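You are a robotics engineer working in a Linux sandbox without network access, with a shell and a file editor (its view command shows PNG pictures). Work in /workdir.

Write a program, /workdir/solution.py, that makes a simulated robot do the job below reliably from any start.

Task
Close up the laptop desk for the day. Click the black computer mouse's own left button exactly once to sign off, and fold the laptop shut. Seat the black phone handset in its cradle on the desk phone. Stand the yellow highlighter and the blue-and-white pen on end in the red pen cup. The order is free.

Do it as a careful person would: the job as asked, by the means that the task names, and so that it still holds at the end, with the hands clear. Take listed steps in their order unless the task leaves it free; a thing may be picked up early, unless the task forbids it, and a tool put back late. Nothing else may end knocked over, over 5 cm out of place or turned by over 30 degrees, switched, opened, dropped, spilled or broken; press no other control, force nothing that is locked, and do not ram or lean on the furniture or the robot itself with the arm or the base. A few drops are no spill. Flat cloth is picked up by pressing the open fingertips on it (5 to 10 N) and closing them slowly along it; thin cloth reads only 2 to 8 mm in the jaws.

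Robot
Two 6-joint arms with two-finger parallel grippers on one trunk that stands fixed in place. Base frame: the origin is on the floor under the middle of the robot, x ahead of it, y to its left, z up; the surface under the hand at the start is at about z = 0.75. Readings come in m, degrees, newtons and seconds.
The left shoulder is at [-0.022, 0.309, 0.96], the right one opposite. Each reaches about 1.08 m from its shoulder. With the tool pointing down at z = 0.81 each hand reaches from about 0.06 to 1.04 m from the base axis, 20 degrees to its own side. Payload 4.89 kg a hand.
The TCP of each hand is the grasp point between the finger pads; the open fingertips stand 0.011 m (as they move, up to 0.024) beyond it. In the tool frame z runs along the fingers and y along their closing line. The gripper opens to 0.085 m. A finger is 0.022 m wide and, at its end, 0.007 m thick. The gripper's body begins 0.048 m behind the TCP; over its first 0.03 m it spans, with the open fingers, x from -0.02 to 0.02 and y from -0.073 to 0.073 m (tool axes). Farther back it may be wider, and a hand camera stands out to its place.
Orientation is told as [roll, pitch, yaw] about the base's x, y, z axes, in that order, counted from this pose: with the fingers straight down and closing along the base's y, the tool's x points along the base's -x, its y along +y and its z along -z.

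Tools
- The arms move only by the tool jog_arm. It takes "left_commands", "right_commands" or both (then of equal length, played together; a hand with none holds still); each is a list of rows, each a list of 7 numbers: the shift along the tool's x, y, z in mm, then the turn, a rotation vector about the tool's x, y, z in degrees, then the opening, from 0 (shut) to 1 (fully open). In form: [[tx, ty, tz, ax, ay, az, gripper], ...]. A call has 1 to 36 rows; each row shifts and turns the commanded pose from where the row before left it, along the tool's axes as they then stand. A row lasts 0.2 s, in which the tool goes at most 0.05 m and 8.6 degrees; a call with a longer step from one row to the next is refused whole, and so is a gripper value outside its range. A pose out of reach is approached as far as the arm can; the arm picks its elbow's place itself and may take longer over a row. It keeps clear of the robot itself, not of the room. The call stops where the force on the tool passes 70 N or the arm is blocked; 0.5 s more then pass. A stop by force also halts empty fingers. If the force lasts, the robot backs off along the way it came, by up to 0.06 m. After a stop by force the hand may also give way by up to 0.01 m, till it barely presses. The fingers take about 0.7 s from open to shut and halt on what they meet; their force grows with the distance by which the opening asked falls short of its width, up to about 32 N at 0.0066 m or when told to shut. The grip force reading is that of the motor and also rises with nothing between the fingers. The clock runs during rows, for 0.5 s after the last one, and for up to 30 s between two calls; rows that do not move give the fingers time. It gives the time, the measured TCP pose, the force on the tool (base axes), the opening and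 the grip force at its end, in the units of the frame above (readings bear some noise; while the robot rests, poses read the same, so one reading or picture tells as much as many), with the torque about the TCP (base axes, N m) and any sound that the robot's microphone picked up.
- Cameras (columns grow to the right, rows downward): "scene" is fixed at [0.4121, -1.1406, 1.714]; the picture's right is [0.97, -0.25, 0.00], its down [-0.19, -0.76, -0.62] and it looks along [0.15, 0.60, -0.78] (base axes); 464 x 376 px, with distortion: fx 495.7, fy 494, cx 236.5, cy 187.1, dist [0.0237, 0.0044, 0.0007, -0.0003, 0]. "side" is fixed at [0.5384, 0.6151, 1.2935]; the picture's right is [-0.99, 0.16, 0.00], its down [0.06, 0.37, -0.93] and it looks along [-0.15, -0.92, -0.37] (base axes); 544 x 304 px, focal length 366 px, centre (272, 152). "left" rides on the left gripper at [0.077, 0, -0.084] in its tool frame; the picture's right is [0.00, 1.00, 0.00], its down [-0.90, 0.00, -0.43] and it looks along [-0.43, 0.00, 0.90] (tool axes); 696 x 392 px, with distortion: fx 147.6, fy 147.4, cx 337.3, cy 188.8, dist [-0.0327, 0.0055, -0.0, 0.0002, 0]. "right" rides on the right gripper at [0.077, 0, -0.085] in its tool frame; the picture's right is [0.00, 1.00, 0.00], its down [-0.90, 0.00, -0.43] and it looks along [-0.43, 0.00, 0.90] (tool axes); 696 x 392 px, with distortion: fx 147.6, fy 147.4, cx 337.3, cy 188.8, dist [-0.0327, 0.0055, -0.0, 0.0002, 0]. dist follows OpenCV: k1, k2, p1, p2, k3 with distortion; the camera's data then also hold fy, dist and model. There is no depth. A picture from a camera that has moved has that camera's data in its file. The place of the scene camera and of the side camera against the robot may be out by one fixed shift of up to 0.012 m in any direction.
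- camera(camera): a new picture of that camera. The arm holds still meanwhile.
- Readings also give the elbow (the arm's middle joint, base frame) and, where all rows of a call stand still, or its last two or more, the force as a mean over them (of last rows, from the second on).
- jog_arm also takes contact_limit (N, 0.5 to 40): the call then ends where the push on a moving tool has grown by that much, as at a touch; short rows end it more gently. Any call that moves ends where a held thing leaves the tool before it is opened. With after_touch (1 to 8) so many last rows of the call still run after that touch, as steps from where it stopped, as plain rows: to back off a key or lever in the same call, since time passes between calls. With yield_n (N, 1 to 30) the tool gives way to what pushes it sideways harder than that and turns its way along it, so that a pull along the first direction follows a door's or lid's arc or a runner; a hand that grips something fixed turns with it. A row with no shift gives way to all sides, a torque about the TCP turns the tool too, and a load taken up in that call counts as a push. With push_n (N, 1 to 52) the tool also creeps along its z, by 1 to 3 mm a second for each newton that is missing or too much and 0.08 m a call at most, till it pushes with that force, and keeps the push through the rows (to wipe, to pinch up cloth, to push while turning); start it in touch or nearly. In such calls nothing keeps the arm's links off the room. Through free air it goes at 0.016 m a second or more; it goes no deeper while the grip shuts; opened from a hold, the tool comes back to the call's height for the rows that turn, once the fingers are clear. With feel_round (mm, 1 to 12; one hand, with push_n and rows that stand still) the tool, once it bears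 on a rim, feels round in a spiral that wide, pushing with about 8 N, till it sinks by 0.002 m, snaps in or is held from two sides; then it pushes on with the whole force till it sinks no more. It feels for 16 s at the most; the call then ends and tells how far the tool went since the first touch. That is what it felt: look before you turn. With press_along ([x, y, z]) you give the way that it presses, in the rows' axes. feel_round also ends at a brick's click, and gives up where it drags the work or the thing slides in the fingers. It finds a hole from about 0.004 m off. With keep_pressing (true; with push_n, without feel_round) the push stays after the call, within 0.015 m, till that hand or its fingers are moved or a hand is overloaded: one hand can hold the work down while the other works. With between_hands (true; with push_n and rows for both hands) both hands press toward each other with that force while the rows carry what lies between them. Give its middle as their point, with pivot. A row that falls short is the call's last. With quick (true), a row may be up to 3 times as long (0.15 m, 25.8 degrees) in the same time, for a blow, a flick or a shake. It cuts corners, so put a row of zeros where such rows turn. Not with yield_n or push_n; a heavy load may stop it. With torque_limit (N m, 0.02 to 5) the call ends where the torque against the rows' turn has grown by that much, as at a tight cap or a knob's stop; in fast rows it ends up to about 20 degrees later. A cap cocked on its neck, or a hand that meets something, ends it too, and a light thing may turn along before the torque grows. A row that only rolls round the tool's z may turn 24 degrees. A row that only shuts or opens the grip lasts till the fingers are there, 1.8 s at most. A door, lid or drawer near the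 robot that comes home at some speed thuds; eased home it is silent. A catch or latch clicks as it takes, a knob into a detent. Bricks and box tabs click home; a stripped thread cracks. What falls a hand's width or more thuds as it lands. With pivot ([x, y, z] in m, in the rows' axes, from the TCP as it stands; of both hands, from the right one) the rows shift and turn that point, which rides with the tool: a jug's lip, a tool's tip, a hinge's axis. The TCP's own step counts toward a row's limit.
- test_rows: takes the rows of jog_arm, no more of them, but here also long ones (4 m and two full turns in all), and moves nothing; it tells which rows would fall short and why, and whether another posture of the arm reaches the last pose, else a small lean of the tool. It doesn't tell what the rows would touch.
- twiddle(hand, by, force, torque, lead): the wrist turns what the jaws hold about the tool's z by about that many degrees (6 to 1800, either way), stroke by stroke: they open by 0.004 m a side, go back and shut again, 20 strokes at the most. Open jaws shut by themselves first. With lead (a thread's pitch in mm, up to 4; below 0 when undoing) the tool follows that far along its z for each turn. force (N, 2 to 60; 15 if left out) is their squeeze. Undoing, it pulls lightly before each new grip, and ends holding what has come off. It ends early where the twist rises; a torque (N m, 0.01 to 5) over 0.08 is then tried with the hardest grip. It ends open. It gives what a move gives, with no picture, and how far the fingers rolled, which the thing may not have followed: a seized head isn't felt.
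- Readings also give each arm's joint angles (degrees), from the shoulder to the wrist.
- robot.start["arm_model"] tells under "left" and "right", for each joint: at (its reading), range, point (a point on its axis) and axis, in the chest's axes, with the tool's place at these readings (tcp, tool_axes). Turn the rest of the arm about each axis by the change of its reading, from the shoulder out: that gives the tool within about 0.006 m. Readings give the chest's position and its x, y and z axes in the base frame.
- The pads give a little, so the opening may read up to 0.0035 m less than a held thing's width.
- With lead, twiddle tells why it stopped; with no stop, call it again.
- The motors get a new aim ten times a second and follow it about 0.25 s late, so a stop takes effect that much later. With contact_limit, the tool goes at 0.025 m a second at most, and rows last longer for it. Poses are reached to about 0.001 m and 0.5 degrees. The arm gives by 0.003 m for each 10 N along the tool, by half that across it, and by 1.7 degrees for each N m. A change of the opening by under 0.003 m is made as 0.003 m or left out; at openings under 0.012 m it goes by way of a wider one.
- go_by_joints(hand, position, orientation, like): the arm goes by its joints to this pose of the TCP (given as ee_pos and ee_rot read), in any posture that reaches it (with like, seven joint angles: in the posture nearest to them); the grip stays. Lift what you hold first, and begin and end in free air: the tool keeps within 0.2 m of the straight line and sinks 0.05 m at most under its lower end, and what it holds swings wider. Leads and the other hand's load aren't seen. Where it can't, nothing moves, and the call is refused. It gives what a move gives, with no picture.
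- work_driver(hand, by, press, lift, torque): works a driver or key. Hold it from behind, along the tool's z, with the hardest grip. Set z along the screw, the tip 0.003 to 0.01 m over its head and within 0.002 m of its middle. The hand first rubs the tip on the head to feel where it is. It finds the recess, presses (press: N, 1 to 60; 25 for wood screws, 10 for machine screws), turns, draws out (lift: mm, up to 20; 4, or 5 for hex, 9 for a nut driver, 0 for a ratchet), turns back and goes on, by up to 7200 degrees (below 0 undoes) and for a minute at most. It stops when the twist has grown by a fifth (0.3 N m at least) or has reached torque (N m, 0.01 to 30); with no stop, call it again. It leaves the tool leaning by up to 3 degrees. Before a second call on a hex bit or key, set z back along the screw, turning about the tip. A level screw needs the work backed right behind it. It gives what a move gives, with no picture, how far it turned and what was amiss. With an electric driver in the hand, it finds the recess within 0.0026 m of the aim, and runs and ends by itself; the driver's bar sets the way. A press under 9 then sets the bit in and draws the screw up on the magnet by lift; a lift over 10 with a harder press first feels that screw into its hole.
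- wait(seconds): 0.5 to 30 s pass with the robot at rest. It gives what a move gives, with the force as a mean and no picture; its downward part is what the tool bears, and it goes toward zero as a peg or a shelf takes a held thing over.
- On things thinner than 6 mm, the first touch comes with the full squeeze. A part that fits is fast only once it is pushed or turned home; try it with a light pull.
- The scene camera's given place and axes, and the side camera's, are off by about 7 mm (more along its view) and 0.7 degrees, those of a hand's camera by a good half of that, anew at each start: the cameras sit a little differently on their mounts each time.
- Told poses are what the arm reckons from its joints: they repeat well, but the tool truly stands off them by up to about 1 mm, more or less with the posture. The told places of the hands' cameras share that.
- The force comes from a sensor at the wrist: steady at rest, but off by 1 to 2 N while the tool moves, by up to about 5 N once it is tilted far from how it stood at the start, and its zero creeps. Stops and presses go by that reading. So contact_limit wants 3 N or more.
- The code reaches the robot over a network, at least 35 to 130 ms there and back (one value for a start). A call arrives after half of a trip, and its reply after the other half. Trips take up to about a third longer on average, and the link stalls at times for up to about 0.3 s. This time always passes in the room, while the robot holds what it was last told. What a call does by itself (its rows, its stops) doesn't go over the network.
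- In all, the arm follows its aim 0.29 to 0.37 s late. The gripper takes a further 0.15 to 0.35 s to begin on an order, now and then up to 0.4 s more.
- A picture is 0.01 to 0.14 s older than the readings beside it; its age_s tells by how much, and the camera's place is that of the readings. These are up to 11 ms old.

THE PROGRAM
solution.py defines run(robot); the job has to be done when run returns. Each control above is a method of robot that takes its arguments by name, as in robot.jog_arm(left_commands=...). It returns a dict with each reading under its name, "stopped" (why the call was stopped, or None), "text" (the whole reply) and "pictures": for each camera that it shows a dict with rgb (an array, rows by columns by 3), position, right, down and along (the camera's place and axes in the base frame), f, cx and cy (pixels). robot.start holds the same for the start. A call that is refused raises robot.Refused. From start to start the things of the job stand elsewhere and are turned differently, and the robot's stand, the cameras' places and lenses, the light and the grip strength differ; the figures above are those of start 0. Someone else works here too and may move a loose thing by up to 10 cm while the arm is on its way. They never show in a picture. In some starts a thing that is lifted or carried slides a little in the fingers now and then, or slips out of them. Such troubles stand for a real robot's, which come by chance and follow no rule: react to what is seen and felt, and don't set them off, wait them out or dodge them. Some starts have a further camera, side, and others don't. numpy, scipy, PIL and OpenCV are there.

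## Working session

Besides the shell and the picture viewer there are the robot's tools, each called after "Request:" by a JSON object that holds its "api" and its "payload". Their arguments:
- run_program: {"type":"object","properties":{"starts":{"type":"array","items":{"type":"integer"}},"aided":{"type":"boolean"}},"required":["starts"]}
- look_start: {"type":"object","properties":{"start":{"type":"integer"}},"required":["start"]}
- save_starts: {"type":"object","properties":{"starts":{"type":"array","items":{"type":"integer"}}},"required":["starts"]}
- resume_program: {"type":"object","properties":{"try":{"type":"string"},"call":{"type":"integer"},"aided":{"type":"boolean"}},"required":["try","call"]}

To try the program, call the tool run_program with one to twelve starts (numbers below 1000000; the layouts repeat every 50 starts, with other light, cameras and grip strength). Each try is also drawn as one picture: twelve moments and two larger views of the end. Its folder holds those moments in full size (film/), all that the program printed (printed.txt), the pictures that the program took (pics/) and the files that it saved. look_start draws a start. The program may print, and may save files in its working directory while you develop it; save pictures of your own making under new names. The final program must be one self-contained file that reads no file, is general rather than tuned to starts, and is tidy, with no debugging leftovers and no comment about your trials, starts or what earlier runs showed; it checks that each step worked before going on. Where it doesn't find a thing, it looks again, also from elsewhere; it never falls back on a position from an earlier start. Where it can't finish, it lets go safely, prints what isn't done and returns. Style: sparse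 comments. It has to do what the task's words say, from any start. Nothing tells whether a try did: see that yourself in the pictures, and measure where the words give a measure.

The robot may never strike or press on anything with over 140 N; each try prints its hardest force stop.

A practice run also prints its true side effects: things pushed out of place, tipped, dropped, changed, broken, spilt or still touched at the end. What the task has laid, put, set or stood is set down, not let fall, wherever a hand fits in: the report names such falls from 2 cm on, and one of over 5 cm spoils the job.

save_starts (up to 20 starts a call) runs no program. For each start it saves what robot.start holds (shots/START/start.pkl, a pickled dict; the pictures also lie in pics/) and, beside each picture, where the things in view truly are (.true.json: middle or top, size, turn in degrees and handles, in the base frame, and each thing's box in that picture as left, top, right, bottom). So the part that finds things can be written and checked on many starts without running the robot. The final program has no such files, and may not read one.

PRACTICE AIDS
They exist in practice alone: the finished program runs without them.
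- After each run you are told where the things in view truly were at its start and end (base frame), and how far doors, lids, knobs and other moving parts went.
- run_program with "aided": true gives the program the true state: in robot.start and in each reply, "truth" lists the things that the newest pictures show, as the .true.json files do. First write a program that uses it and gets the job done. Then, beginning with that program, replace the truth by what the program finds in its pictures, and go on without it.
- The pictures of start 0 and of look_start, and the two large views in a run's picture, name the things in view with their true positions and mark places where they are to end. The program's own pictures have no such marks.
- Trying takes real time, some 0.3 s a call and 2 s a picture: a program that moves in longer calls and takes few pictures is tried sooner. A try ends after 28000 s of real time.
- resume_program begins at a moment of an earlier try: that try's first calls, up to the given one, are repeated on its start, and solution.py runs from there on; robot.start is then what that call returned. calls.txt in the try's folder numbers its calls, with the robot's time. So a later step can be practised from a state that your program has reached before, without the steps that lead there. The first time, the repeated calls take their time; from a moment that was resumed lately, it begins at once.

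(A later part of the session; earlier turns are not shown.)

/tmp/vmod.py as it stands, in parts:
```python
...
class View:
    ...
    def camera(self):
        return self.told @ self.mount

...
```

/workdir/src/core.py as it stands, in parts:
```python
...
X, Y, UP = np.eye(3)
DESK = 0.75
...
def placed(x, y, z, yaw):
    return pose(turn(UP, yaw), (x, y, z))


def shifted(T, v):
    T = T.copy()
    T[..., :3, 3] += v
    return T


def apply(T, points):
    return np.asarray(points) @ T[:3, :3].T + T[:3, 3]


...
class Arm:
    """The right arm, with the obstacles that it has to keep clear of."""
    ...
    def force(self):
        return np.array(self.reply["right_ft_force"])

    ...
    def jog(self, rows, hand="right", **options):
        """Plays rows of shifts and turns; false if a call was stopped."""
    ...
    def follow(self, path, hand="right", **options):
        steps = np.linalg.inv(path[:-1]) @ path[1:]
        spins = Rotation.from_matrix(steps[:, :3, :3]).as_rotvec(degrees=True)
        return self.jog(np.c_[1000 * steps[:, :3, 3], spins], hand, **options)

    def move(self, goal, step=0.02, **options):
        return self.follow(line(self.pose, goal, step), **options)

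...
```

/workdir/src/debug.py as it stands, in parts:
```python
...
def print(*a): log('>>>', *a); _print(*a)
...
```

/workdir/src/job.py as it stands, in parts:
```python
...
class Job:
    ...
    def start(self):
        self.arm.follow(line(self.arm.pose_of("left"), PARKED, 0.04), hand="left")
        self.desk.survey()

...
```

View /workdir/v/a.png

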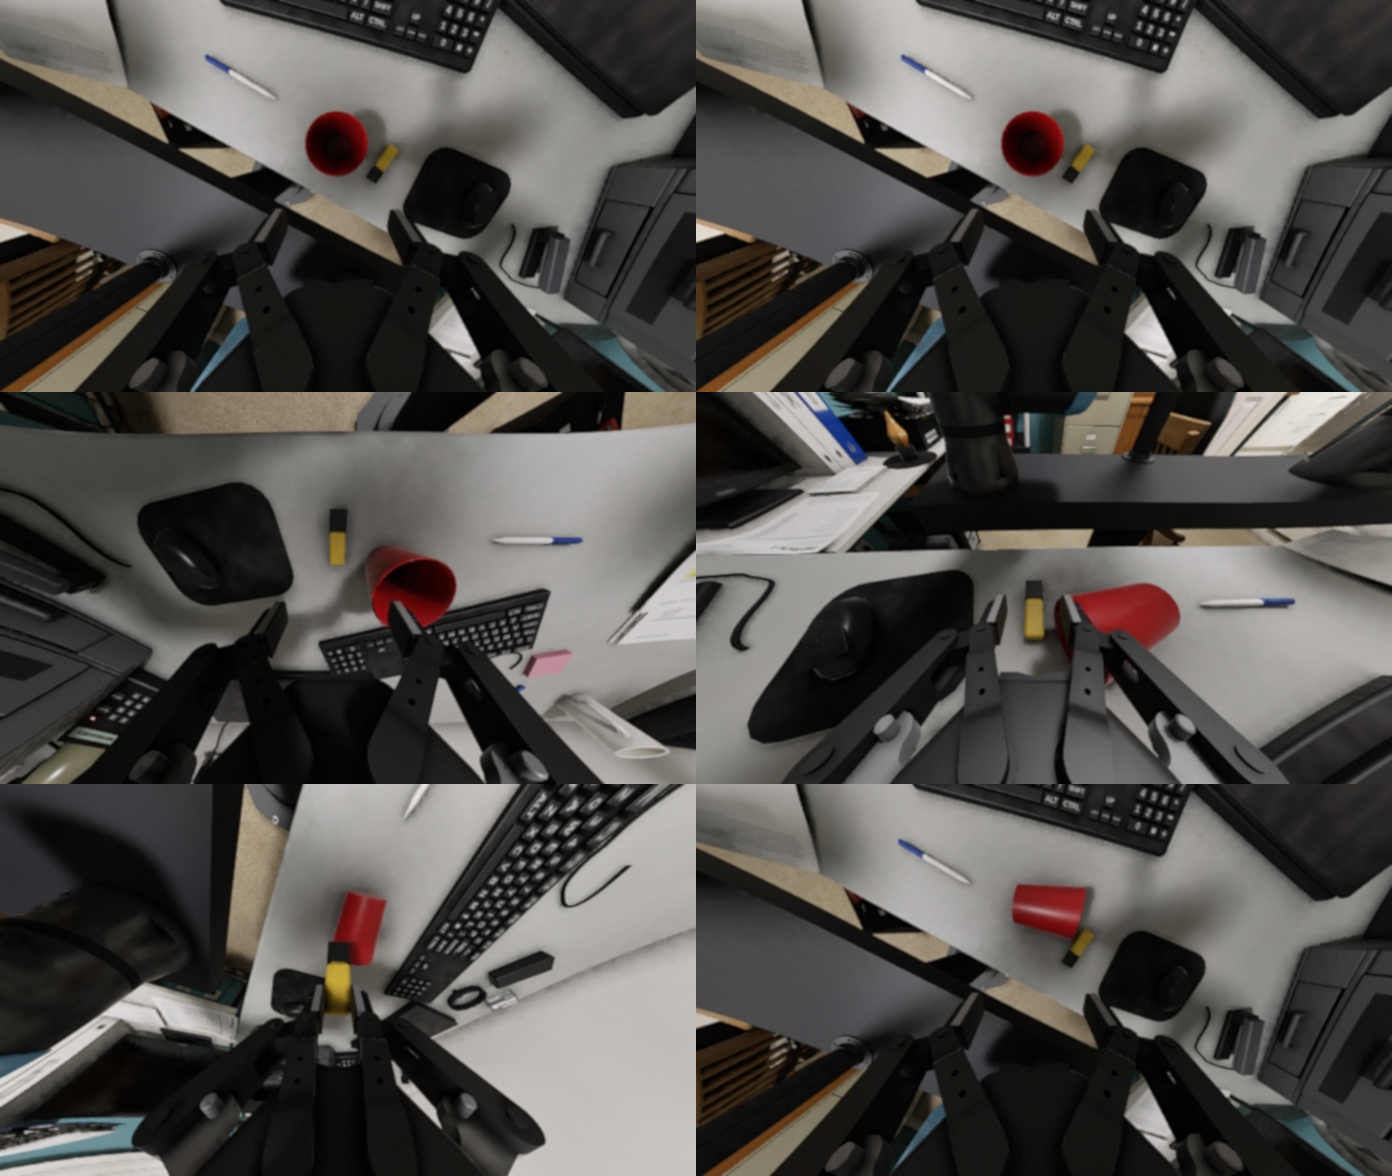

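```bash
cd /workdir; grep -H "moved" runs/01[01]*/log.txt | cut -c1-200; echo; sed -n 10,110p runs/010_start4/log.txt | cut -c1-190
```

```text
runs/010_start0/log.txt:  108   moved phone handset [0.842, -0.851, 0.84] -> [0.838, -0.853, 0.837] 41.0 40.0 1 tcp [0.8455, -0.8478, 0.9019]
runs/010_start0/log.txt:  178 >>> Setback: the laptop has moved
runs/010_start0/log.txt:  530   moved pen cup [0.282, -0.17, 0.803] -> [0.287, -0.236, 0.803] 121.0 121.0 0 tcp [0.4, -0.0603, 0.8869]
runs/010_start0/log.txt:  568   moved pen [0.279, -0.218, 0.823] -> [0.274, -0.216, 0.822] -139.0 -139.0 17 tcp [0.2833, -0.2263, 0.8802]
runs/010_start4/log.txt:  327   moved phone handset [0.507, -0.435, 0.825] -> [0.557, -0.472, 0.763] -127.0 -127.0 90 tcp [0.5262, -0.4491, 0.9154]
runs/010_start4/log.txt:  338   moved lucky bamboo [0.865, -0.995, 0.978] -> [0.869, -1.008, 0.956] -177.0 -166.0 7 tcp [0.8014, -0.8175, 0.9829]
runs/010_start4/log.txt:  580   moved phone handset [0.843, -0.802, 0.838] -> [0.84, -0.804, 0.837] -140.0 -140.0 0 tcp [0.8458, -0.7979, 0.9263]
runs/010_start4/log.txt:  633 >>> Setback: the laptop has moved
runs/010_start4/log.txt:  722   moved highlighter [0.351, -0.236, 0.8] -> [0.349, -0.233, 0.799] -60.0 -60.0 175 tcp [0.3474, -0.2308, 0.8402]
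runs/010_start4/log.txt:  724   moved highlighter [0.349, -0.233, 0.799] -> [0.347, -0.229, 0.799] -60.0 -60.0 180 tcp [0.3452, -0.2254, 0.9092]
runs/010_start4/log.txt:  775   moved pen [0.335, -0.195, 0.833] -> [0.336, -0.193, 0.824] -165.0 -172.0 10 tcp [0.3377, -0.2038, 0.8896]
runs/010_start6/log.txt:  109   moved phone handset [0.842, -0.851, 0.84] -> [0.838, -0.854, 0.837] -140.0 -140.0 1 tcp [0.8443, -0.8467, 0.9017]
runs/010_start6/log.txt:  142 >>> Setback: the mouse has moved
runs/010_start6/log.txt:  190 >>> Setback: the laptop has moved
runs/010_start6/log.txt:  590   moved highlighter [0.378, -0.235, 0.801] -> [0.38, -0.237, 0.799] -45.0 -45.0 163 tcp [0.3745, -0.2316, 0.8409]
runs/010_start6/log.txt:  644   moved pen [0.361, -0.199, 0.83] -> [0.36, -0.2, 0.823] -165.0 -164.0 12 tcp [0.3626, -0.2071, 0.8882]
runs/010_start8/log.txt:  108   moved phone handset [0.894, -0.848, 0.839] -> [0.891, -0.851, 0.838] 41.0 40.0 3 tcp [0.898, -0.8423, 0.901]
runs/010_start8/log.txt:  109   moved phone handset [0.891, -0.851, 0.838] -> [0.887, -0.854, 0.837] 40.0 39.0 0 tcp [0.8845, -0.8273, 0.9459]
runs/010_start8/log.txt:  161 >>> Setback: the laptop has moved
runs/010_start8/log.txt:  258   moved pen [0.341, -0.265, 0.823] -> [0.34, -0.262, 0.822] -165.0 -165.0 17 tcp [0.3446, -0.2737, 0.8826]
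runs/011_start16/log.txt:  101   moved phone handset [0.845, -0.799, 0.839] -> [0.841, -0.802, 0.838] -141.0 -139.0 2 tcp [0.8481, -0.7948, 0.8996]
runs/011_start16/log.txt:  102   moved phone handset [0.841, -0.802, 0.838] -> [0.838, -0.805, 0.837] -139.0 -140.0 0 tcp [0.8359, -0.779, 0.9445]
runs/011_start16/log.txt:  222   moved highlighter [0.291, -0.231, 0.801] -> [0.291, -0.234, 0.799] -90.0 -89.0 163 tcp [0.2912, -0.2265, 0.8406]
runs/011_start16/log.txt:  271   moved pen [0.278, -0.194, 0.83] -> [0.277, -0.193, 0.823] -150.0 -153.0 12 tcp [0.2831, -0.2031, 0.8845]
runs/011_start36/log.txt:   94   moved phone handset [0.942, -0.845, 0.847] -> [0.94, -0.853, 0.838] 40.0 39.0 3 tcp [0.9434, -0.8375, 0.9093]
runs/011_start36/log.txt:   96   moved phone handset [0.94, -0.853, 0.838] -> [0.937, -0.855, 0.837] 39.0 40.0 0 tcp [0.9308, -0.8229, 0.9451]
runs/011_start36/log.txt:  254   moved highlighter [0.424, -0.307, 0.809] -> [0.426, -0.31, 0.799] -60.0 -61.0 165 tcp [0.4199, -0.2994, 0.8461]
runs/011_start36/log.txt:  307   moved pen [0.405, -0.272, 0.831] -> [0.404, -0.27, 0.823] -150.0 -149.0 12 tcp [0.4081, -0.2784, 0.8883]
runs/011_start4/log.txt:  138   moved phone handset [0.843, -0.8, 0.838] -> [0.839, -0.804, 0.837] -140.0 -140.0 0 tcp [0.8465, -0.7984, 0.9014]
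runs/011_start4/log.txt:  233   moved pen cup [0.343, -0.221, 0.803] -> [0.402, -0.242, 0.803] -95.0 -95.0 0 tcp [0.3969, -0.3193, 0.8908]
runs/011_start4/log.txt:  239   moved pen cup [0.402, -0.242, 0.803] -> [0.387, -0.233, 0.787] -95.0 2.0 84 tcp [0.4014, -0.3206, 0.8328]
runs/011_start4/log.txt:  240   moved pen cup [0.387, -0.233, 0.787] -> [0.392, -0.231, 0.787] 2.0 -8.0 84 tcp [0.4014, -0.3206, 0.8328]
runs/011_start4/log.txt:  244   moved pen cup [0.392, -0.231, 0.787] -> [0.387, -0.226, 0.787] -8.0 -8.0 84 tcp [0.4011, -0.3208, 0.7779]
runs/011_start4/log.txt:  256 >>> Setback: the cup has moved

   62  see phone pic 9 2 views look 0 margin 0.29/-0.24 [-0.3 -0.6  0.2]
   80  see handset pic 13 4 views look 2 margin -0.16/-0.19 [369.9 -13.6  37.4]
  112  see handset pic 20 7 views look 0 margin 0.36/-0.03 [ 0.6 -0.8 -2.8]
  134  see handset pic 24 4 views look 0 margin 0.30/-0.13 [ 0.4 -1.   0.2]
  144    feel 5 free [0.5258, -0.4478, 0.887] [-0.7, 0.0, -0.2] 0.0705
  148  picked handset width 0.0461 end 1 axis tilt 4 [0.2 0.1 0.2]
  155    feel 4 touch [0.8269, -0.7732, 0.9363] [-0.4, 0.4, 0.4] 0.0461
  162    feel 4 touch [0.8458, -0.7969, 0.9287] [-0.6, -0.3, -0.7] 0.0461
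  166    feel 4 touch [0.8481, -0.7995, 0.9321] [-0.7, 0.2, -0.8] 0.0461
  171    feel 4 touch [0.8433, -0.7942, 0.9365] [-0.4, -0.2, 0.8] 0.0461
  175    feel 4 touch [0.8483, -0.7946, 0.9364] [-1.0, -0.5, 0.6] 0.0461
  180    feel 4 touch [0.8426, -0.7993, 0.9334] [-0.3, 0.6, 0.1] 0.0461
  184    feel 4 touch [0.8511, -0.8028, 0.9361] [-0.7, 0.7, -1.1] 0.0461
  189    feel 4 touch [0.8403, -0.7911, 0.9362] [-0.9, -0.3, 0.4] 0.0461
  193    feel 4 touch [0.8519, -0.7971, 0.9365] [-0.7, 0.6, 0.1] 0.0461
  198    feel 4 touch [0.8458, -0.7913, 0.9364] [-1.1, -0.3, 0.2] 0.0461
  202    feel 4 touch [0.8398, -0.796, 0.936] [-0.7, -0.5, -0.2] 0.0461
  207    feel 4 touch [0.8454, -0.8024, 0.9333] [-0.8, 0.4, 0.4] 0.0461
  207 >>> Setback: the handset does not go into the pocket
  214    feel 4 free [0.5262, -0.4484, 0.9078] [-0.5, -0.3, -1.3] 0.0461
  217    feel 3 touch [0.5261, -0.4478, 0.8956] [-1.2, 0.0, 0.9] 0.0461
  226  in_cradle False pic 26 {'centre': [0.527, -0.448, 0.825], 'tilt': 0}
  232  see phone pic 28 2 views look 0 margin 0.28/-0.23 [-0.8 -0.8  0.5]
  249  see handset pic 32 4 views look 0 margin 0.28/-0.19 [-0.1 -0.5  0. ]
  259    feel 5 free [0.5264, -0.4484, 0.8869] [-0.5, 0.3, -0.6] 0.0705
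  263  picked handset width 0.0461 end 1 axis tilt 4 [0.1 0.  0.3]
  267    feel 4 touch [0.826, -0.7707, 0.9619] [-0.9, 0.0, 0.6] 0.0461
  273    feel 4 touch [0.8457, -0.7973, 0.962] [-0.4, -0.8, 0.3] 0.0461
  277    feel 4 touch [0.8479, -0.7997, 0.962] [-0.6, 0.2, 0.6] 0.0461
  281    feel 4 touch [0.8429, -0.7939, 0.9621] [-0.3, -0.7, 1.0] 0.0461
  286    feel 4 touch [0.8486, -0.7945, 0.9619] [-0.5, -0.5, 0.8] 0.0461
  290    feel 4 touch [0.8411, -0.7985, 0.9632] [-0.1, 0.0, -1.4] 0.0461
  296    feel 4 touch [0.8499, -0.8022, 0.9616] [-0.4, -0.5, 0.7] 0.0461
  300    feel 4 touch [0.8395, -0.7908, 0.9618] [-0.1, -1.3, 0.0] 0.0461
  304    feel 4 touch [0.8505, -0.7972, 0.9619] [-0.4, -0.4, 0.4] 0.0461
  309    feel 4 touch [0.8454, -0.7909, 0.9618] [-0.3, -0.2, 0.7] 0.0461
  313    feel 4 touch [0.8392, -0.7962, 0.9617] [-0.8, 0.6, 0.2] 0.0461
  317    feel 4 touch [0.8439, -0.8015, 0.9632] [0.1, -0.1, -1.1] 0.0461
  317 >>> Setback: the handset does not go into the pocket
  324    feel 4 touch [0.5264, -0.4491, 0.9154] [-0.7, -0.3, 0.4] 0.0461
  327   moved phone handset [0.507, -0.435, 0.825] -> [0.557, -0.472, 0.763] -127.0 -127.0 90 tcp [0.5262, -0.4491, 0.9154]
  333  in_cradle False pic 34 {'centre': [0.557, -0.472, 0.763], 'tilt': 90}
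  338   moved lucky bamboo [0.865, -0.995, 0.978] -> [0.869, -1.008, 0.956] -177.0 -166.0 7 tcp [0.8014, -0.8175, 0.9829]
  339  see phone pic 36 2 views look 0 margin 0.28/-0.24 [-1.2 -0.7 -0. ]
  356  see handset pic 40 4 views look 1 margin 0.37/-0.19 [ 0.1 -0.9  0.3]
  376  see handset pic 44 4 views look 1 margin 0.36/-0.18 [ 0.4 -1.   0.2]
  385    feel 5 free [0.5748, -0.4874, 0.7815] [-0.2, -0.8, -0.7] 0.0705
  389    feel 3 touch [0.5755, -0.4864, 0.7691] [0.0, -0.6, -0.3] 0.0705
  394  picked handset width 0.0461 end -1 axis tilt 55 [-0.8  0.3  0.4]
  400    feel 4 free [0.5607, -0.4584, 0.868] [0.0, 0.9, 0.1] 0.0461
  405    feel 3 touch [0.5608, -0.4587, 0.8488] [-0.1, 0.3, 0.7] 0.0461
  425  see handset pic 49 4 views look 0 margin 0.32/-0.17 [0.9 0.  0.2]
  437    feel 5 free [0.5611, -0.4711, 0.8869] [-0.5, -0.7, -0.2] 0.0705
  440  picked handset width 0.0461 end 1 axis tilt 0 [ 0.2 -0.   0.2]
  447    feel 4 touch [0.8268, -0.7745, 0.9329] [-0.6, 0.3, 0.5] 0.0461
  452    feel 4 touch [0.8457, -0.7965, 0.9387] [-0.6, 1.4, 0.3] 0.0461
  458    feel 4 touch [0.8487, -0.8006, 0.937] [-0.5, 0.0, -1.1] 0.0461
  462    feel 4 touch [0.8433, -0.7948, 0.933] [0.0, -0.5, 0.0] 0.0461
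  468    feel 4 touch [0.8491, -0.7949, 0.9331] [-1.1, 0.3, 1.5] 0.0461
  473    feel 4 touch [0.8424, -0.8, 0.9302] [-0.4, 0.9, 1.1] 0.0461
  477    feel 4 touch [0.8515, -0.8044, 0.9367] [0.2, 1.2, -1.2] 0.0461
  483    feel 4 touch [0.8399, -0.7917, 0.9327] [0.1, 0.3, 0.1] 0.0461
  489    feel 4 touch [0.8518, -0.7984, 0.9304] [-0.8, 0.7, -0.6] 0.0461
  495    feel 4 touch [0.8464, -0.7922, 0.933] [0.6, -0.2, 0.9] 0.0461
  499    feel 4 touch [0.84, -0.7963, 0.9329] [-1.1, 0.1, 0.6] 0.0461
  504    feel 4 touch [0.8451, -0.8039, 0.93] [-0.6, 0.5, 0.4] 0.0461
  504 >>> Setback: the handset does not go into the pocket
  512    feel 4 free [0.5604, -0.4714, 0.9068] [-0.6, -0.4, -1.3] 0.0461
  517    feel 3 touch [0.5602, -0.4716, 0.887] [-0.5, 0.4, 0.4] 0.0461
  526  in_cradle False pic 51 {'centre': [0.561, -0.471, 0.825], 'tilt': 0}
  532  see phone pic 53 2 views look 0 margin 0.29/-0.26 [-0.9 -0.8  0. ]
  548  see handset pic 57 4 views look 0 margin 0.32/-0.15 [ 0.7  0.  -0.1]
  559    feel 5 free [0.5606, -0.4718, 0.8871] [-0.4, 0.2, 0.5] 0.0699
  562  picked handset width 0.0461 end 1 axis tilt 0 [-0.1 -0.6  0.4]
  567    feel 4 touch [0.828, -0.7741, 0.9599] [-0.2, 0.2, -0.5] 0.0461
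  576    feel 4 free [0.8457, -0.7979, 0.9288] [-1.0, 0.0, -1.8] 0.0461
  578    feel 4 free [0.8459, -0.7979, 0.9268] [-1.0, -0.1, 1.0] 0.0461
  580   moved phone handset [0.843, -0.802, 0.838] -> [0.84, -0.804, 0.837] -140.0 -140.0 0 tcp [0.8458, -0.7979, 0.9263]
  585  in_cradle True pic 59 {'centre': [0.84, -0.804, 0.837], 'tilt': 0}
  604  see mouse pic 62 3 views look 0 margin 0.43/0.22 [ 0.  -0.5  0. ]
  615    feel 4 free [0.4176, -0.5128, 0.8164] [-0.1, 0.4, 0.7] 0.0
  618    feel 4 free [0.4175, -0.5127, 0.8365] [-0.7, 0.0, -1.3] 0.0
  618   HEARD click
  628  see laptop pic 65 2 views look 0 margin 0.15/-0.30 [-1.9 -0.9  0. ]
  628  lid 75 75.0
  633 >>> Setback: the laptop has moved
  641  see laptop pic 68 2 views look 0 margin 0.23/-0.30 [-2.2 -1.3  0. ]
  641  lid 75 75.0
  647    feel 8 free [0.8797, -0.5115, 1.0013] [-2.2, 2.2, 1.0] 0.0
  655    feel 40 free [0.7157, -0.5109, 0.909] [3.0, 1.6, 9.5] 0.0
  660    feel 40 free [0.6817, -0.511, 0.8074] [-4.1, 2.2, 11.2] 0.0
  663    feel 7 touch [0.6821, -0.5109, 0.8024] [-2.7, 2.3, 1.6] 0.0
  673  see laptop pic 71 2 views look 0 margin 0.20/-0.22 [-0.5 -2.2  0.1]
  673  lid 0 -0.0
  679  see cup pic 72 1 views look 0 margin 0.47/-0.77 [ 0.1 -1.8 -0.1]
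  680  in_cup highlighter False pic 73 90
  686  see highlighter pic 74 1 views look 0 margin 0.49/-0.38 [-0.6 -0.3  0.9]
  696    feel 5 free [0.4006, -0.3196, 0.7779] [0.6, -1.3, -2.6] 0.0484
  700    feel 3 touch [0.4008, -0.3196, 0.7701] [1.2, -1.5, -1.1] 0.0484
  704  picked highlighter width 0.0241 end 1 axis tilt 30 [-0.5 -0.3 -0.6]
  709  see cup pic 76 1 views look 0 margin 0.29/-0.50 [ 0.  -0.4 -0.4]
```

```bash
cd /workdir; cat runs/011_start36/log.txt | cut -c1-190; cat tools/mockrun.py
```

```text
   29  see phone pic 7 7 views look 0 margin 0.02/-0.23 [-1.1 -0.7  0.6]
   29  see laptop pic 7 7 views look 0 margin 0.40/-0.01 [-2.4  0.9  0. ]
   29  lid 76 75.0
   29  see mat pic 7 7 views look 0 margin 0.28/-0.02 [-0.6  2.2  0. ]
   29  see mouse pic 7 7 views look 0 margin 0.09/0.03 [  0.7 -13.2  20.9]
   29  see cup pic 7 7 views look 0 margin 0.47/-0.79 [-0.6  0.9  0. ]
   29  see handset pic 7 7 views look 0 margin 0.40/-0.02 [ 0.4  0.3 -1.1]
   29  see highlighter pic 7 7 views look 0 margin 0.27/-0.34 [-2.   1.   1.3]
   29  see pen pic 7 7 views look 0 margin 0.31/-0.13 [ 1.7  1.2 -0. ]
   46  see phone pic 8 1 views look 0 margin 0.28/-0.28 [-2.7 -0.3  0.3]
   63  see handset pic 12 4 views look 0 margin 0.26/-0.12 [ 1.2 -0.  -0.1]
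   70    feel 5 free [0.6468, -0.7262, 0.8864] [-0.1, -0.3, 0.6] 0.0699 
   74      carry [0.6468, -0.7264, 0.9457] in hand [18.4 -0.2 58.9] tilt 0
   74  picked handset width 0.0459 end 1 axis tilt 20 [-0.   0.3  0.1]
   78      carry [0.9223, -0.8056, 0.9642] in hand [18.9 -0.4 58.6] tilt 6 | uvz [-44.3  11.   66. ] yaw 0.0 q 23.5
   81    feel 4 touch [0.9275, -0.8169, 0.9332] [-0.4, 0.3, 0.2] 0.0459 in hand [18.  -0.7 59. ] tilt 6 | uvz [-31.9   7.2  35. ] yaw 0.0 q 20.7
   82      carry [0.9276, -0.816, 0.939] in hand [18.1 -0.6 58.8] tilt 6 | uvz [-32.6   7.8  41. ] yaw 0.0 q 19.7
   83      carry [0.9403, -0.834, 0.9393] in hand [18.1 -0.4 59.4] tilt 7 | uvz [-6.3  6.6 41. ] yaw 0.0 q 16.0
   84      carry [0.9406, -0.833, 0.938] in hand [18.1 -0.7 59.1] tilt 7 | uvz [-7.   7.2 40. ] yaw 0.0 q 16.9
   85      carry [0.9407, -0.8333, 0.9388] in hand [18.5  0.1 58.7] tilt 7 | uvz [-6.4  8.  41. ] yaw 0.0 q 18.9
   90    feel 4 free [0.9429, -0.8378, 0.9101] [-0.5, 0.4, -0.9] 0.0459 in hand [18.2  0.4 58.9] tilt 6 | uvz [-3.4  6.8 12. ] yaw 0.0 q 11.0
   92    feel 4 free [0.9439, -0.8371, 0.9094] [-0.5, 0.1, -1.3] 0.0459 in hand [19.  -0.5 59. ] tilt 6 | uvz [-4.2  7.4 11. ] yaw 0.0 q 10.4
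   93      carry [0.944, -0.8368, 0.9087] in hand [19.  -0.7 59.3] tilt 6 | uvz [-4.2  7.4 10. ] yaw 0.0 q 10.4
   94   moved phone handset [0.942, -0.845, 0.847] -> [0.94, -0.853, 0.838] 40.0 39.0 3 tcp [0.9434, -0.8375, 0.9093]
   96   moved phone handset [0.94, -0.853, 0.838] -> [0.937, -0.855, 0.837] 39.0 40.0 0 tcp [0.9308, -0.8229, 0.9451]
  100  in_cradle True pic 14 {'centre': [0.937, -0.855, 0.837], 'tilt': 0}
  118  see mouse pic 17 3 views look 0 margin 0.37/-0.04 [-0.2  1.2  0.5]
  129    feel 4 free [0.5166, -0.5609, 0.8163] [-0.2, -0.2, 1.0] 0.0 
  133    feel 4 free [0.5165, -0.5604, 0.8365] [0.5, -0.1, 0.6] 0.0 
  133   HEARD click
  142  see laptop pic 20 2 views look 0 margin 0.32/-0.17 [-3.1  0.9  0. ]
  142  lid 75 75.0
  148    feel 8 free [0.979, -0.5588, 1.0016] [2.1, -1.1, 1.2] 0.0 
  156    feel 40 free [0.814, -0.5595, 0.9074] [4.9, -2.1, 7.0] 0.0 
  161    feel 40 free [0.7814, -0.5596, 0.8064] [1.8, -1.7, 7.1] 0.0 
  164    feel 7 touch [0.7813, -0.5591, 0.8028] [1.7, -0.6, 2.7] 0.0 
  173  see laptop pic 23 2 views look 1 margin 0.38/-0.10 [-3.1  0.7  0. ]
  173  lid 0 -0.0
  179  see cup pic 24 1 views look 0 margin 0.47/-0.76 [-1.1  0.   0. ]
  181  in_cup highlighter False area 0 pic 25 90
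  187  see highlighter pic 26 1 views look 0 margin 0.34/-0.24 [-1.6 -0.3 -0.5]
  196    feel 5 free [0.5007, -0.371, 0.7793] [-3.2, 0.7, -0.2] 0.0481 
  200    feel 3 touch [0.5, -0.3711, 0.7701] [-1.9, 1.1, 1.0] 0.0481 
  204  picked highlighter width 0.0241 end 1 axis tilt 30 [-0.6  0.  -0.1]
  206   STOP stopped in row 6 (right hand): the held thing left the tool; the commanded pose  [0.5245, -0.3519, 0.927]
  206   HEARD thud
  206 >>> Setback: it slipped out of the fingers
  214  see cup pic 28 1 views look 0 margin 0.47/-0.77 [-1.3  0.   0. ]
  216  in_cup highlighter False area 0 pic 29 90
  221  see highlighter pic 30 1 views look 0 margin 0.44/-0.29 [   8.7    0.6 -179.1]
  231    feel 5 free [0.5177, -0.3659, 0.7802] [-1.5, 0.2, 0.5] 0.0481 
  234    feel 3 touch [0.5179, -0.366, 0.772] [-1.9, 0.5, 0.8] 0.0481 
  238  picked highlighter width 0.0241 end 1 axis tilt 40 [-0.8  0.3  0. ]
  244  see cup pic 32 1 views look 0 margin 0.29/-0.36 [-1.   1.1  0.3]
  249    feel 3 free [0.4196, -0.2993, 0.8605] [-0.7, -0.1, 0.9] 0.0241 in hand [ 8.5 -0.2 37.6] tilt 168
  253    feel 3 free [0.4199, -0.2995, 0.846] [0.1, 0.1, 0.6] 0.0241 in hand [ 8.5 -0.3 37. ] tilt 168
  254   moved highlighter [0.424, -0.307, 0.809] -> [0.426, -0.31, 0.799] -60.0 -61.0 165 tcp [0.4199, -0.2994, 0.8461]
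  261  see cup pic 33 1 views look 0 margin 0.47/-0.77 [-1.3  0.2  0.3]
  262  see highlighter pic 34 1 views look 0 margin -0.15/-0.19 [-43.7 148.  -28.2]
  262  in_cup highlighter True area 561 pic 34 165
  264  see cup pic 35 1 views look 0 margin 0.47/-0.77 [-1.3  0.2  0.3]
  266  in_cup pen False area 0 pic 36 90
  271  see pen pic 37 1 views look 0 margin 0.32/-0.14 [ 0.2  1.2 -0. ]
  283    feel 5 free [0.4586, -0.0069, 0.7833] [-2.3, 1.0, -0.1] 0.0333 
  286    feel 3 touch [0.4589, -0.0066, 0.7749] [-2.6, 0.6, -0.2] 0.0333 
  290  picked pen width 0.0104 end 1 axis tilt 50 [-0.8  0.3 -0.3]
  295  see cup pic 39 1 views look 0 margin 0.38/-0.50 [-1.   0.4 -0.5]
  301    feel 3 free [0.4072, -0.2779, 0.9039] [1.0, -0.4, 2.0] 0.0104 in hand [27.3 -0.7 50.5] tilt 14
  305    feel 3 free [0.4081, -0.2784, 0.8883] [0.8, -1.0, 1.8] 0.0104 in hand [27.9 -0.5 50.5] tilt 14
  307   moved pen [0.405, -0.272, 0.831] -> [0.404, -0.27, 0.823] -150.0 -149.0 12 tcp [0.4081, -0.2784, 0.8883]
  318  see cup pic 40 1 views look 0 margin 0.43/-0.76 [-1.   0.3  0. ]
  319  see pen pic 41 1 views look 0 margin -0.32/-0.46 [ 79.9  -8.  167.1]
  319  in_cup pen True area 243 pic 41 12
  319 >>> All done.
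"""plans the whole job kinematically with the true places: mockrun.py N.. (N>=100: random cup/handset)"""
import sys,os,time; sys.path.insert(0,'/workdir/tools'); sys.path.insert(0,'/workdir'); os.chdir('/workdir')
from mock import *; import solution as S
from solution import *
def true_frames(n):
    T=full(n%40); F={}
    t=T['phone cradle']; F[PHONE]=placed(*t['top'][:2],DESK,t['yaw']+90); d=np.r_[F[PHONE][:2,3]-(.839,-.854),0]
    for th,(x,y,a) in {LAPTOP:(.784,-.56,0),MAT:(.38,-.56,0),MOUSE:(.39,-.6,30),HIGHLIGHTER:None or (0,0,0),PEN:(0,0,0)}.items(): F[th]=placed(x+d[0],y+d[1],DESK,a)
    t=T['highlighter']; F[HIGHLIGHTER]=placed(*(np.array(t['centre'])-.004*level(t['yaw']+180))[:2],DESK,t['yaw']+180)
    t=T['pen']; F[PEN]=placed(*t['centre'][:2],DESK,t['yaw']-90)
    t=T['phone handset']; F[HANDSET]=placed(*t['centre'][:2],DESK,t['yaw']+90); F[CUP]=placed(*T['pen cup']['centre'][:2],DESK,0)
    look={k:k.looks[0] for k in F}
    if n>=100:
        rng=np.random.default_rng(n); mode=n//100
        def ok(th,Tn,lk):
            obs=furniture(F[PHONE])+[s for k in F if k is not th for s in k.solids(F[k]@look[k].rest)]
            P=apply(Tn,np.vstack([p[0] for p in lk.parts]))
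            if th is not CUP: P=np.vstack([P,(P+P.mean(0))/2,[P.mean(0)]])
            return min(s.distance(P).min() for s in obs)>.012 and P[:,0].min()>.24+d[0]
        def shake(th,r,lk=None,spin=180):
            for _ in range(500):
                Tn=shifted(F[th]@placed(0,0,0,rng.uniform(-spin,spin)),r*np.sqrt(rng.uniform(.1,1))*level(rng.uniform(0,360)))
                if ok(th,Tn,lk or look[th]): F[th]=Tn; look[th]=lk or look[th]; return
        if mode==1: shake(HANDSET,.04); shake(CUP,.04)
        if mode==2: shake(HANDSET,.1); shake(CUP,.1); shake(HIGHLIGHTER,.1,spin=30); shake(PEN,.1,spin=30); shake(MOUSE,.1,spin=30)
        if mode==3: shake(HANDSET,.1,HANDSET.looks[1+(n%4==0)]); shake(HIGHLIGHTER,.05); shake(PEN,.05)
    return F,look
def run_one(n):
    m=Mock(n%40); m.Refused=KeyboardInterrupt; F,look=true_frames(n); log=[]; state={'lid':75,'cup':set(),'cradle':False}
    J=Job(m); D=J.desk; A=J.arm
    D.look=lambda:None; S.find_mount=lambda v:np.eye(4); D.confirm=lambda t:None; D.glimpse=lambda t:D[t]
    D.sightings=lambda th,views,near=None:[Sighting(.3,F[th],look[th])]
    S.support=lambda v,p,T:-abs(np.degrees(np.arctan2(T[0,2],T[2,2]))-state['lid'])
    def survey():
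        D.tour()
        for th in (PHONE,LAPTOP,MAT,MOUSE,CUP,HANDSET,HIGHLIGHTER,PEN): D.note(th,D.sightings(th,0)[0],0)
    D.survey=survey
    def in_cup(st): D.find(CUP); return st in state['cup']
    D.in_cup=in_cup
    def in_cradle(): D.close_views(apply(F[PHONE],(0,0,.09)),[(-20,50,.27)]); return state['cradle']
    D.in_cradle=in_cradle
    def expect(st,fr): F[st]=fr@placed(0,0,0,n*37); look[st]=st.looks[0]; log.append('RESTAND'); Desk.expect(D,st,fr)
    D.expect=expect
    def lower(depth,limit,step=.001):
        A.move(shifted(A.pose,-{.012:.0065,.03:.02,.015:.015,.017:.015}.get(depth,0)*UP)); return True
    A.lower=lower
    def grip(o):
        A.opening=min(o,.085); A.jog([[0]*6])
        if o==0: A.reply['right_width']=m.r['right_width']=A.load_width
    A.grip=grip
    j=m.jog_arm
    def jog(**k):
        w=m.r['right_width']; r=j(**k)
        if k.get('after_touch'): r=dict(r,heard='click')
        if k.get('contact_limit')==40 and state['lid']: state['lid']=0; log.append('lid y%.2f t%.0f x%.0f'%(A.pose[1,3]-F[LAPTOP][1,3],np.degrees(np.arccos(-A.pose[2,2])),np.sign(A.pose[2,0])))
        if J.held and len(A.load): r['right_width']=m.r['right_width']=w
        return r
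    m.jog_arm=jog
    def wrap(name,after):
        f=getattr(J,name)
        def g(*a): r=f(*a); after(r,*a); return r
        setattr(J,name,g)
    wrap('lower_into_cradle',lambda r,g:(state.update(cradle=True),log.append('hs tilt %.0f sc %.3f'%(np.degrees(np.arccos(min(1,-g.tool[2,2]))),J.cradle_way(g)[0]))))
    wrap('lower_into_cup',lambda r,st,g,p,d:(state['cup'].add(st),log.append('%s t%.0f e%d d%.0f'%(st.name[:3],np.degrees(np.arcsin(abs(g.tool[2,2]))),g.end,d*1000)+' tool%.0f'%np.degrees(np.arccos(-p[2,2])))))
    S.print=lambda *a:log.append(' '.join(map(str,a))); S.ATTEMPTS=1
    t=time.time(); J.run(); print(n,'rows',m.rows,'cpu %.0f'%(time.time()-t),'|',' | '.join(log),flush=True)
    return F
if __name__=='__main__':
    for a in sys.argv[1:]:
        for n in (range(int(a.split('-')[0]),int(a.split('-')[1])+1) if '-' in a else [int(a)]): run_one(n)
```

```bash
cd /workdir; awk '$2>140 && $2<175' runs/010_start4/calls.txt; awk '$2>436 && $2<464' runs/010_start4/calls.txt; cat build.sh; ls exp; head -c 600 runs/010_start4/printed.txt
```

```text
75 140.9 s jog_arm
76 141.0 s camera
77 144.5 s jog_arm
78 146.8 s jog_arm
79 148.4 s jog_arm
80 151.9 s jog_arm
81 155.0 s jog_arm
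82 156.0 s jog_arm
83 157.2 s jog_arm
84 158.2 s jog_arm
85 161.5 s jog_arm
86 162.5 s jog_arm
87 163.5 s jog_arm
88 166.3 s jog_arm
89 167.3 s jog_arm
90 168.3 s jog_arm
91 170.6 s jog_arm
92 171.6 s jog_arm
93 172.6 s jog_arm
94 174.8 s jog_arm
258 436.6 s jog_arm
259 438.9 s jog_arm
260 440.5 s jog_arm
261 443.8 s jog_arm
262 447.3 s jog_arm
263 448.3 s jog_arm
264 449.5 s jog_arm
265 450.5 s jog_arm
266 451.5 s jog_arm
267 452.3 s jog_arm
268 453.3 s jog_arm
269 454.3 s jog_arm
270 455.3 s jog_arm
271 456.4 s jog_arm
272 457.9 s jog_arm
273 458.9 s jog_arm
274 459.9 s jog_arm
275 462.3 s jog_arm
276 463.3 s jog_arm
#!/bin/sh
# build.sh [harness ...]: the clean program, plus optional debug harness files from src/
cd /workdir; cat src/core.py src/view.py src/vision.py src/desk.py src/job.py > solution.py
for h in "$@"; do cat src/$h.py >> solution.py; done
e1.py
e10.py
e2.py
e3.py
e36.py
e4.py
e5.py
lib.py
Setback: the handset does not go into the pocket
Setback: the handset does not go into the pocket
Setback: the handset does not go into the pocket
Setback: the laptop has moved
All done.
```

```bash
cd /workdir; cat > src/probe.py <<'E'


def run(robot):
    np.set_printoptions(precision=1, suppress=True)
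    arm = Arm(robot); arm.opening = 0
    P = placed(.839, -.804, DESK, -50)
    def show(tag):
        r = arm.reply; T = {t['name']: t for t in r.get('truth') or []}; h = T.get('phone handset')
        print(tag, r['right_ee_pos'], r['right_ee_rot'], r['right_ft_force'], r['right_torque'], 'stop', (r['stopped'] or '')[:150],
              h and (apply(np.linalg.inv(P), h['centre']) * 1000 - (0, 0, 87), h['tilt'], h['yaw']))
    show('start'); print([t for t in robot.start['truth'] if 'phone' in t['name']])
    top = arm.pose
    arm.jog([[0] * 6] * 3); show('still')
    arm.move(shifted(top, -0.038 * UP), 0.0015, contact_limit=4); show('peck'); print(arm.reply['text'])
    for c in ('right', 'scene'): robot.camera(camera=c)
    arm.move(top); show('up')
    for i in range(14):
        arm.follow(np.array([arm.pose, shifted(top, -0.002 * (i + 1) * UP)])); arm.jog([[0] * 6] * 2); show('step')
        if arm.force[2] > 8: break
    robot.camera(camera='right')
E
./build.sh probe
```

```text
(no output)
```

Request:
{"api": "resume_program", "payload": {"try": "010_start4", "call": 84, "aided": true}}

```text
start 4: the program ran to its end; ended at 195 s after 34 calls; force stops 0; side effects: handset is still touched; picture: runs/012_start4/film.png
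truly, at the start (base frame, m): computer mouse left key middle [0.407, -0.527, 0.784], slid to -0.0 (shut 0.0, open 0.002); phone handset middle [0.526, -0.447, 0.825], turned -127.0 degrees; phone cradle top [0.839, -0.803, 0.762], turned -140.0 degrees; laptop lid middle [0.866, -0.51, 0.879], turned to 75.0 degrees (shut 0.0, open 125.0); highlighter middle [0.364, -0.319, 0.758], turned 178.0 degrees; pen cup middle [0.343, -0.221, 0.803], turned -95.0 degrees; pen middle [0.36, -0.01, 0.755], turned -180.0 degrees; computer mouse right key middle [0.418, -0.547, 0.784], slid to -0.0 (shut 0.0, open 0.002); computer mouse middle [0.39, -0.55, 0.771], turned -60.0 degrees; laser copier power key middle [0.556, -0.775, 0.988], slid to -0.0 (shut 0.0, open 0.003); mouse mat middle [0.385, -0.51, 0.751], turned -80.0 degrees; highlighter cap middle [0.333, -0.318, 0.758], turned 178.0 degrees; task lamp head middle [0.713, -0.625, 1.356], turned to -0.0 degrees (shut -30.0, open 40.0)
truly, at the end (base frame, m): computer mouse left key middle [0.407, -0.527, 0.784], slid to -0.0 (shut 0.0, open 0.002); phone handset middle [0.843, -0.799, 0.851], turned -140.0 degrees; phone cradle top [0.839, -0.803, 0.762], turned -140.0 degrees; laptop lid middle [0.866, -0.51, 0.879], turned to 75.0 degrees (shut 0.0, open 125.0); highlighter middle [0.364, -0.319, 0.758], turned 178.0 degrees; pen cup middle [0.343, -0.221, 0.803], turned -95.0 degrees; pen middle [0.36, -0.01, 0.755], turned -180.0 degrees; desk phone one key middle [0.798, -0.832, 0.814], slid to -0.0 (shut 0.0, open 0.003); desk phone four key middle [0.785, -0.817, 0.806], slid to -0.0 (shut 0.0, open 0.003); desk phone two key middle [0.781, -0.847, 0.814], slid to -0.0 (shut 0.0, open 0.003); desk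 phone five key middle [0.768, -0.831, 0.806], slid to -0.0 (shut 0.0, open 0.003); desk phone seven key middle [0.772, -0.801, 0.797], slid to -0.0 (shut 0.0, open 0.003); desk phone three key middle [0.764, -0.861, 0.814], slid to -0.0 (shut 0.0, open 0.003); desk phone eight key middle [0.755, -0.815, 0.797], slid to -0.0 (shut 0.0, open 0.003); desk phone middle [0.795, -0.835, 0.798], turned -140.0 degrees; desk phone six key middle [0.751, -0.845, 0.806], slid to -0.0 (shut 0.0, open 0.003)
truly, parts that move: computer mouse left key slides from 0 (shut) to 2 (open) mm: -0 at the start, -0 to -0 on the way, -0 at the end; laptop lid turns from 0 (shut) to 125 (open) degrees: 75 at the start, 75 to 75 on the way, 75 at the end; computer mouse right key slides from 0 (shut) to 2 (open) mm: -0 at the start, -0 to -0 on the way, -0 at the end; laser copier power key slides from 0 (shut) to 3 (open) mm: -0 at the start, -0 to -0 on the way, -0 at the end; task lamp head turns from -30 (shut) to 40 (open) degrees: -0 at the start, -0 to -0 on the way, -0 at the end; desk stapler arm turns from 0 (shut) to 8 (open) degrees: -0 at the start, -0 to -0 on the way, -0 at the end; laser copier scan key slides from 0 (shut) to 3 (open) mm: -0 at the start, -0 to -0 on the way, -0 at the end; copier toner door turns from 0 (shut) to 90 (open) degrees: 0 at the start, 0 to 0 on the way, 0 at the end
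, 0.0]
right_width: 0.0461
right_finger_force: 33.8
right_joint angles: [-33.1, 57.9, 0.0, 35.5, 96.6, 94.9, 16.4]
right_elbow: [0.366, -0.611, 1.186]
right joints allow a turn about the tool's z of: [150.0, -190.0]
chest position: [-0.0001, -0.0001, 0.96]
chest axes: [[1.0, 0.0, 0.0], [0.0, 1.0, 0.0], [0.0, 0.0, 1.0]]
stopped in row 13 (right hand): the force on the tool changed by as much as was asked; the commanded pose now lies on the row's line, as far along as the tool got
up [0.8463, -0.7962, 0.9439] [-3.8, -3.6, -49.8] [-0.3, -0.3, -1.8] [0.04, -0.05, -0.02] stop  (array([-2. ,  6.9, 42. ]), 4, -140.0)
step [0.8457, -0.7964, 0.9424] [-3.5, -4.4, -49.3] [-0.4, -0.3, -1.0] [0.04, -0.06, -0.02] stop  (array([-1.3,  6.3, 40. ]), 4, -140.0)
step [0.8457, -0.7966, 0.9396] [-4.0, -4.1, -49.8] [-0.5, -0.2, -1.6] [0.02, -0.07, 0.01] stop  (array([-1.9,  5.5, 38. ]), 4, -140.0)
step [0.8458, -0.7967, 0.9377] [-3.5, -4.4, -49.3] [-1.4, 0.0, -1.0] [0.01, -0.21, 0.02] stop  (array([-1.3,  6.3, 36. ]), 3, -140.0)
step [0.8461, -0.7961, 0.9359] [-3.7, -3.7, -49.3] [-0.8, 0.0, -0.8] [0.01, -0.13, 0.01] stop  (array([-2.7,  6.2, 34. ]), 4, -140.0)
step [0.846, -0.7963, 0.9336] [-3.5, -4.4, -49.9] [-1.0, -0.1, -1.4] [0.02, -0.14, 0.01] stop  (array([-1.3,  6.3, 32. ]), 4, -140.0)
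step [0.8464, -0.7962, 0.9322] [-4.0, -4.2, -49.4] [-0.1, 0.1, -1.5] [0.0, -0.01, -0.02] stop  (array([-1.3,  6.3, 30. ]), 4, -140.0)
step [0.845, -0.7966, 0.9297] [-3.5, -4.4, -49.4] [-0.2, 0.0, -0.4] [0.02, -0.03, 0.01] stop  (array([-1.9,  5.5, 28. ]), 3, -140.0)
step [0.8463, -0.7961, 0.9276] [-3.9, -4.2, -49.4] [-0.1, 0.2, -1.1] [-0.02, -0.01, 0.01] stop  (array([-1.3,  6.3, 26. ]), 4, -140.0)
step [0.8463, -0.7963, 0.9265] [-3.9, -4.3, -49.7] [-1.2, 2.0, 0.6] [-0.25, -0.23, 0.06] stop  (array([-1.3,  6.3, 25. ]), 4, -140.0)
step [0.8457, -0.796, 0.9253] [-3.7, -4.5, -49.1] [-1.2, 2.7, 2.7] [-0.34, -0.29, 0.09] stop  (array([-1.3,  6.3, 23. ]), 4, -139.0)
step [0.8462, -0.7966, 0.9215] [-3.6, -4.4, -49.6] [-0.6, 2.5, 2.6] [-0.31, -0.24, 0.09] stop  (array([-1.3,  6.3, 19. ]), 4, -140.0)
step [0.8452, -0.7971, 0.9181] [-3.5, -3.7, -49.8] [-0.4, -0.3, -1.9] [0.04, -0.06, -0.01] stop  (array([-1.9,  5.5, 16. ]), 3, -140.0)
step [0.8463, -0.7969, 0.9173] [-3.5, -3.7, -49.7] [-0.4, 0.1, -0.8] [-0.02, -0.05, -0.01] stop  (array([-1.3,  6.3, 15. ]), 3, -140.0)
step [0.846, -0.7957, 0.916] [-3.8, -4.4, -49.4] [-0.1, 0.5, -1.0] [-0.07, -0.01, -0.02] stop  (array([-1.3,  6.3, 14. ]), 4, -140.0)
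```

```bash
cd /workdir; head -c 3500 runs/012_start4/printed.txt | cut -c1-700; ls runs/012_start4/pics
```

```text
start [0.8459, -0.7964, 0.9438] [-3.7, -4.2, -49.5] [-1.3, 1.2, -2.0] [-0.18, -0.18, 0.0] stop  (array([-1.3,  6.3, 42. ]), 4, -140.0)
[{'name': 'phone handset', 'centre': [0.843, -0.799, 0.879], 'size': [0.046, 0.026, 0.15], 'yaw': -140.0, 'tilt': 4, 'foot_top_z': [0.802, 0.955]}, {'name': 'phone cradle', 'top': [0.839, -0.803, 0.762], 'size': [0.052, 0.032], 'yaw': -140.0}, {'name': 'desk phone one key', 'centre': [0.798, -0.832, 0.814], 'handles': [[0.797, -0.831, 0.817]], 'moves': 'slides', 'axis': [0.24, -0.29, -0.93], 'now': -0.0, 'shut_open': [0.0, 0.003]}, {'name': 'desk phone four key', 'centre': [0.785, -0.817, 0.806], 'handles': [[0.784, -0.816, 0.809]], 'moves': 'slides', 'axis': [0.24, -0.29, -0.93], 'now': -0.0, 'shut_open': [0.0, 0.003]}, {'name': 'desk phone two key', 'centre': [0.781, -0.847, 0.814], 'handl
still [0.8458, -0.7965, 0.9438] [-3.7, -4.2, -49.5] [-1.4, 1.3, -2.2] [-0.2, -0.19, 0.01] stop  (array([-1.3,  6.3, 42. ]), 4, -140.0)
peck [0.8462, -0.7968, 0.9276] [-3.8, -4.4, -49.5] [0.0, 0.5, -0.6] [-0.04, 0.0, 0.0] stop stopped in row 13 (right hand): the force on the tool changed by as much as was asked; the commanded pose now lies on the row's line, as far along as  (array([-0.5,  5.6, 25. ]), 4, -140.0)
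time: 162.9
left_ee_pos: [0.4193, 0.4795, 1.201]
left_ee_rot: [0.0, 0.0, 0.0]
left_ft_force: [-0.2, -0.2, 0.0]
left_torque: [0.04, -0.02, -0.01]
left_width: 0.0853
left_finger_force: 0.0
left_joint angles: [-31.0, -19.9, 0.0, 97.6, 77.7, 90.0, -31.0]
left_elbow: [-0.0599, 0.3401, 1.3599]
right_ee_pos: [0.8462, -0.7968, 0.9276]
right_ee_rot: [-3.8, -4.4, -49.5]
right_ft_force: [0.0, 0.5, -0.6]
right_torque: [-0.04, 0.0, 0.0]
right_width: 0.0461
right_finger_force: 33.8
right_joint angles: [-33.1, 57.9, 0.0, 35.5, 96.6, 94.9, 16.4]
right_elbow: [0.366, -0.611, 1.186]
right joints allow a turn about the tool's z of: [150.0, -190.0]
chest position: [-0.0001, -0.0001, 0.96]
chest axes: [[1.0, 0.0, 0.0], [0.0, 1.0, 0.0], [0.0, 0.0, 1.0]]
stopped in row 13 (right hand): the force on the tool changed by as much as was asked; the commanded pose now lies on the row's line, as far along as the tool got
up [0.8463, -0.7962, 0.9439] [-3.8, -3.6, -49.8] [-0.3, -0.3, -1.8] [0.04, -0.05, -0.02] stop  (array([-2. ,  6.9, 42. ]
106_right.json
106_right.png
107_scene.json
107_scene.png
140_right.json
140_right.png
```

```bash
cd /workdir; python - <<'E'
import cv2,numpy as np,glob
a=cv2.imread('runs/012_start4/pics/107_scene.png'); a=cv2.resize(a,None,fx=2,fy=2,interpolation=cv2.INTER_CUBIC)
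cv2.imwrite('v/a.png',a)
fs=sorted(glob.glob('runs/011_start4/pics/*_right.png'),key=lambda f:int(f.split('/')[-1].split('_')[0]))
print(len(fs))
ims=[cv2.imread(fs[i]) for i in (1,7,8,21)]
cv2.imwrite('v/b.png',np.vstack([np.hstack(ims[:2]),np.hstack(ims[2:])]))
E
ls runs/012_start4 runs/012_start4/film
```

```text
121
runs/012_start4:
calls.txt
film
film.png
pics
printed.txt
solution.py

runs/012_start4/film:
00_0s.png
01_13s.png
02_25s.png
03_58s.png
04_71s.png
05_86s.png
06_106s.png
07_129s.png
08_148s.png
09_163s.png
10_183s.png
11_195s.png
```

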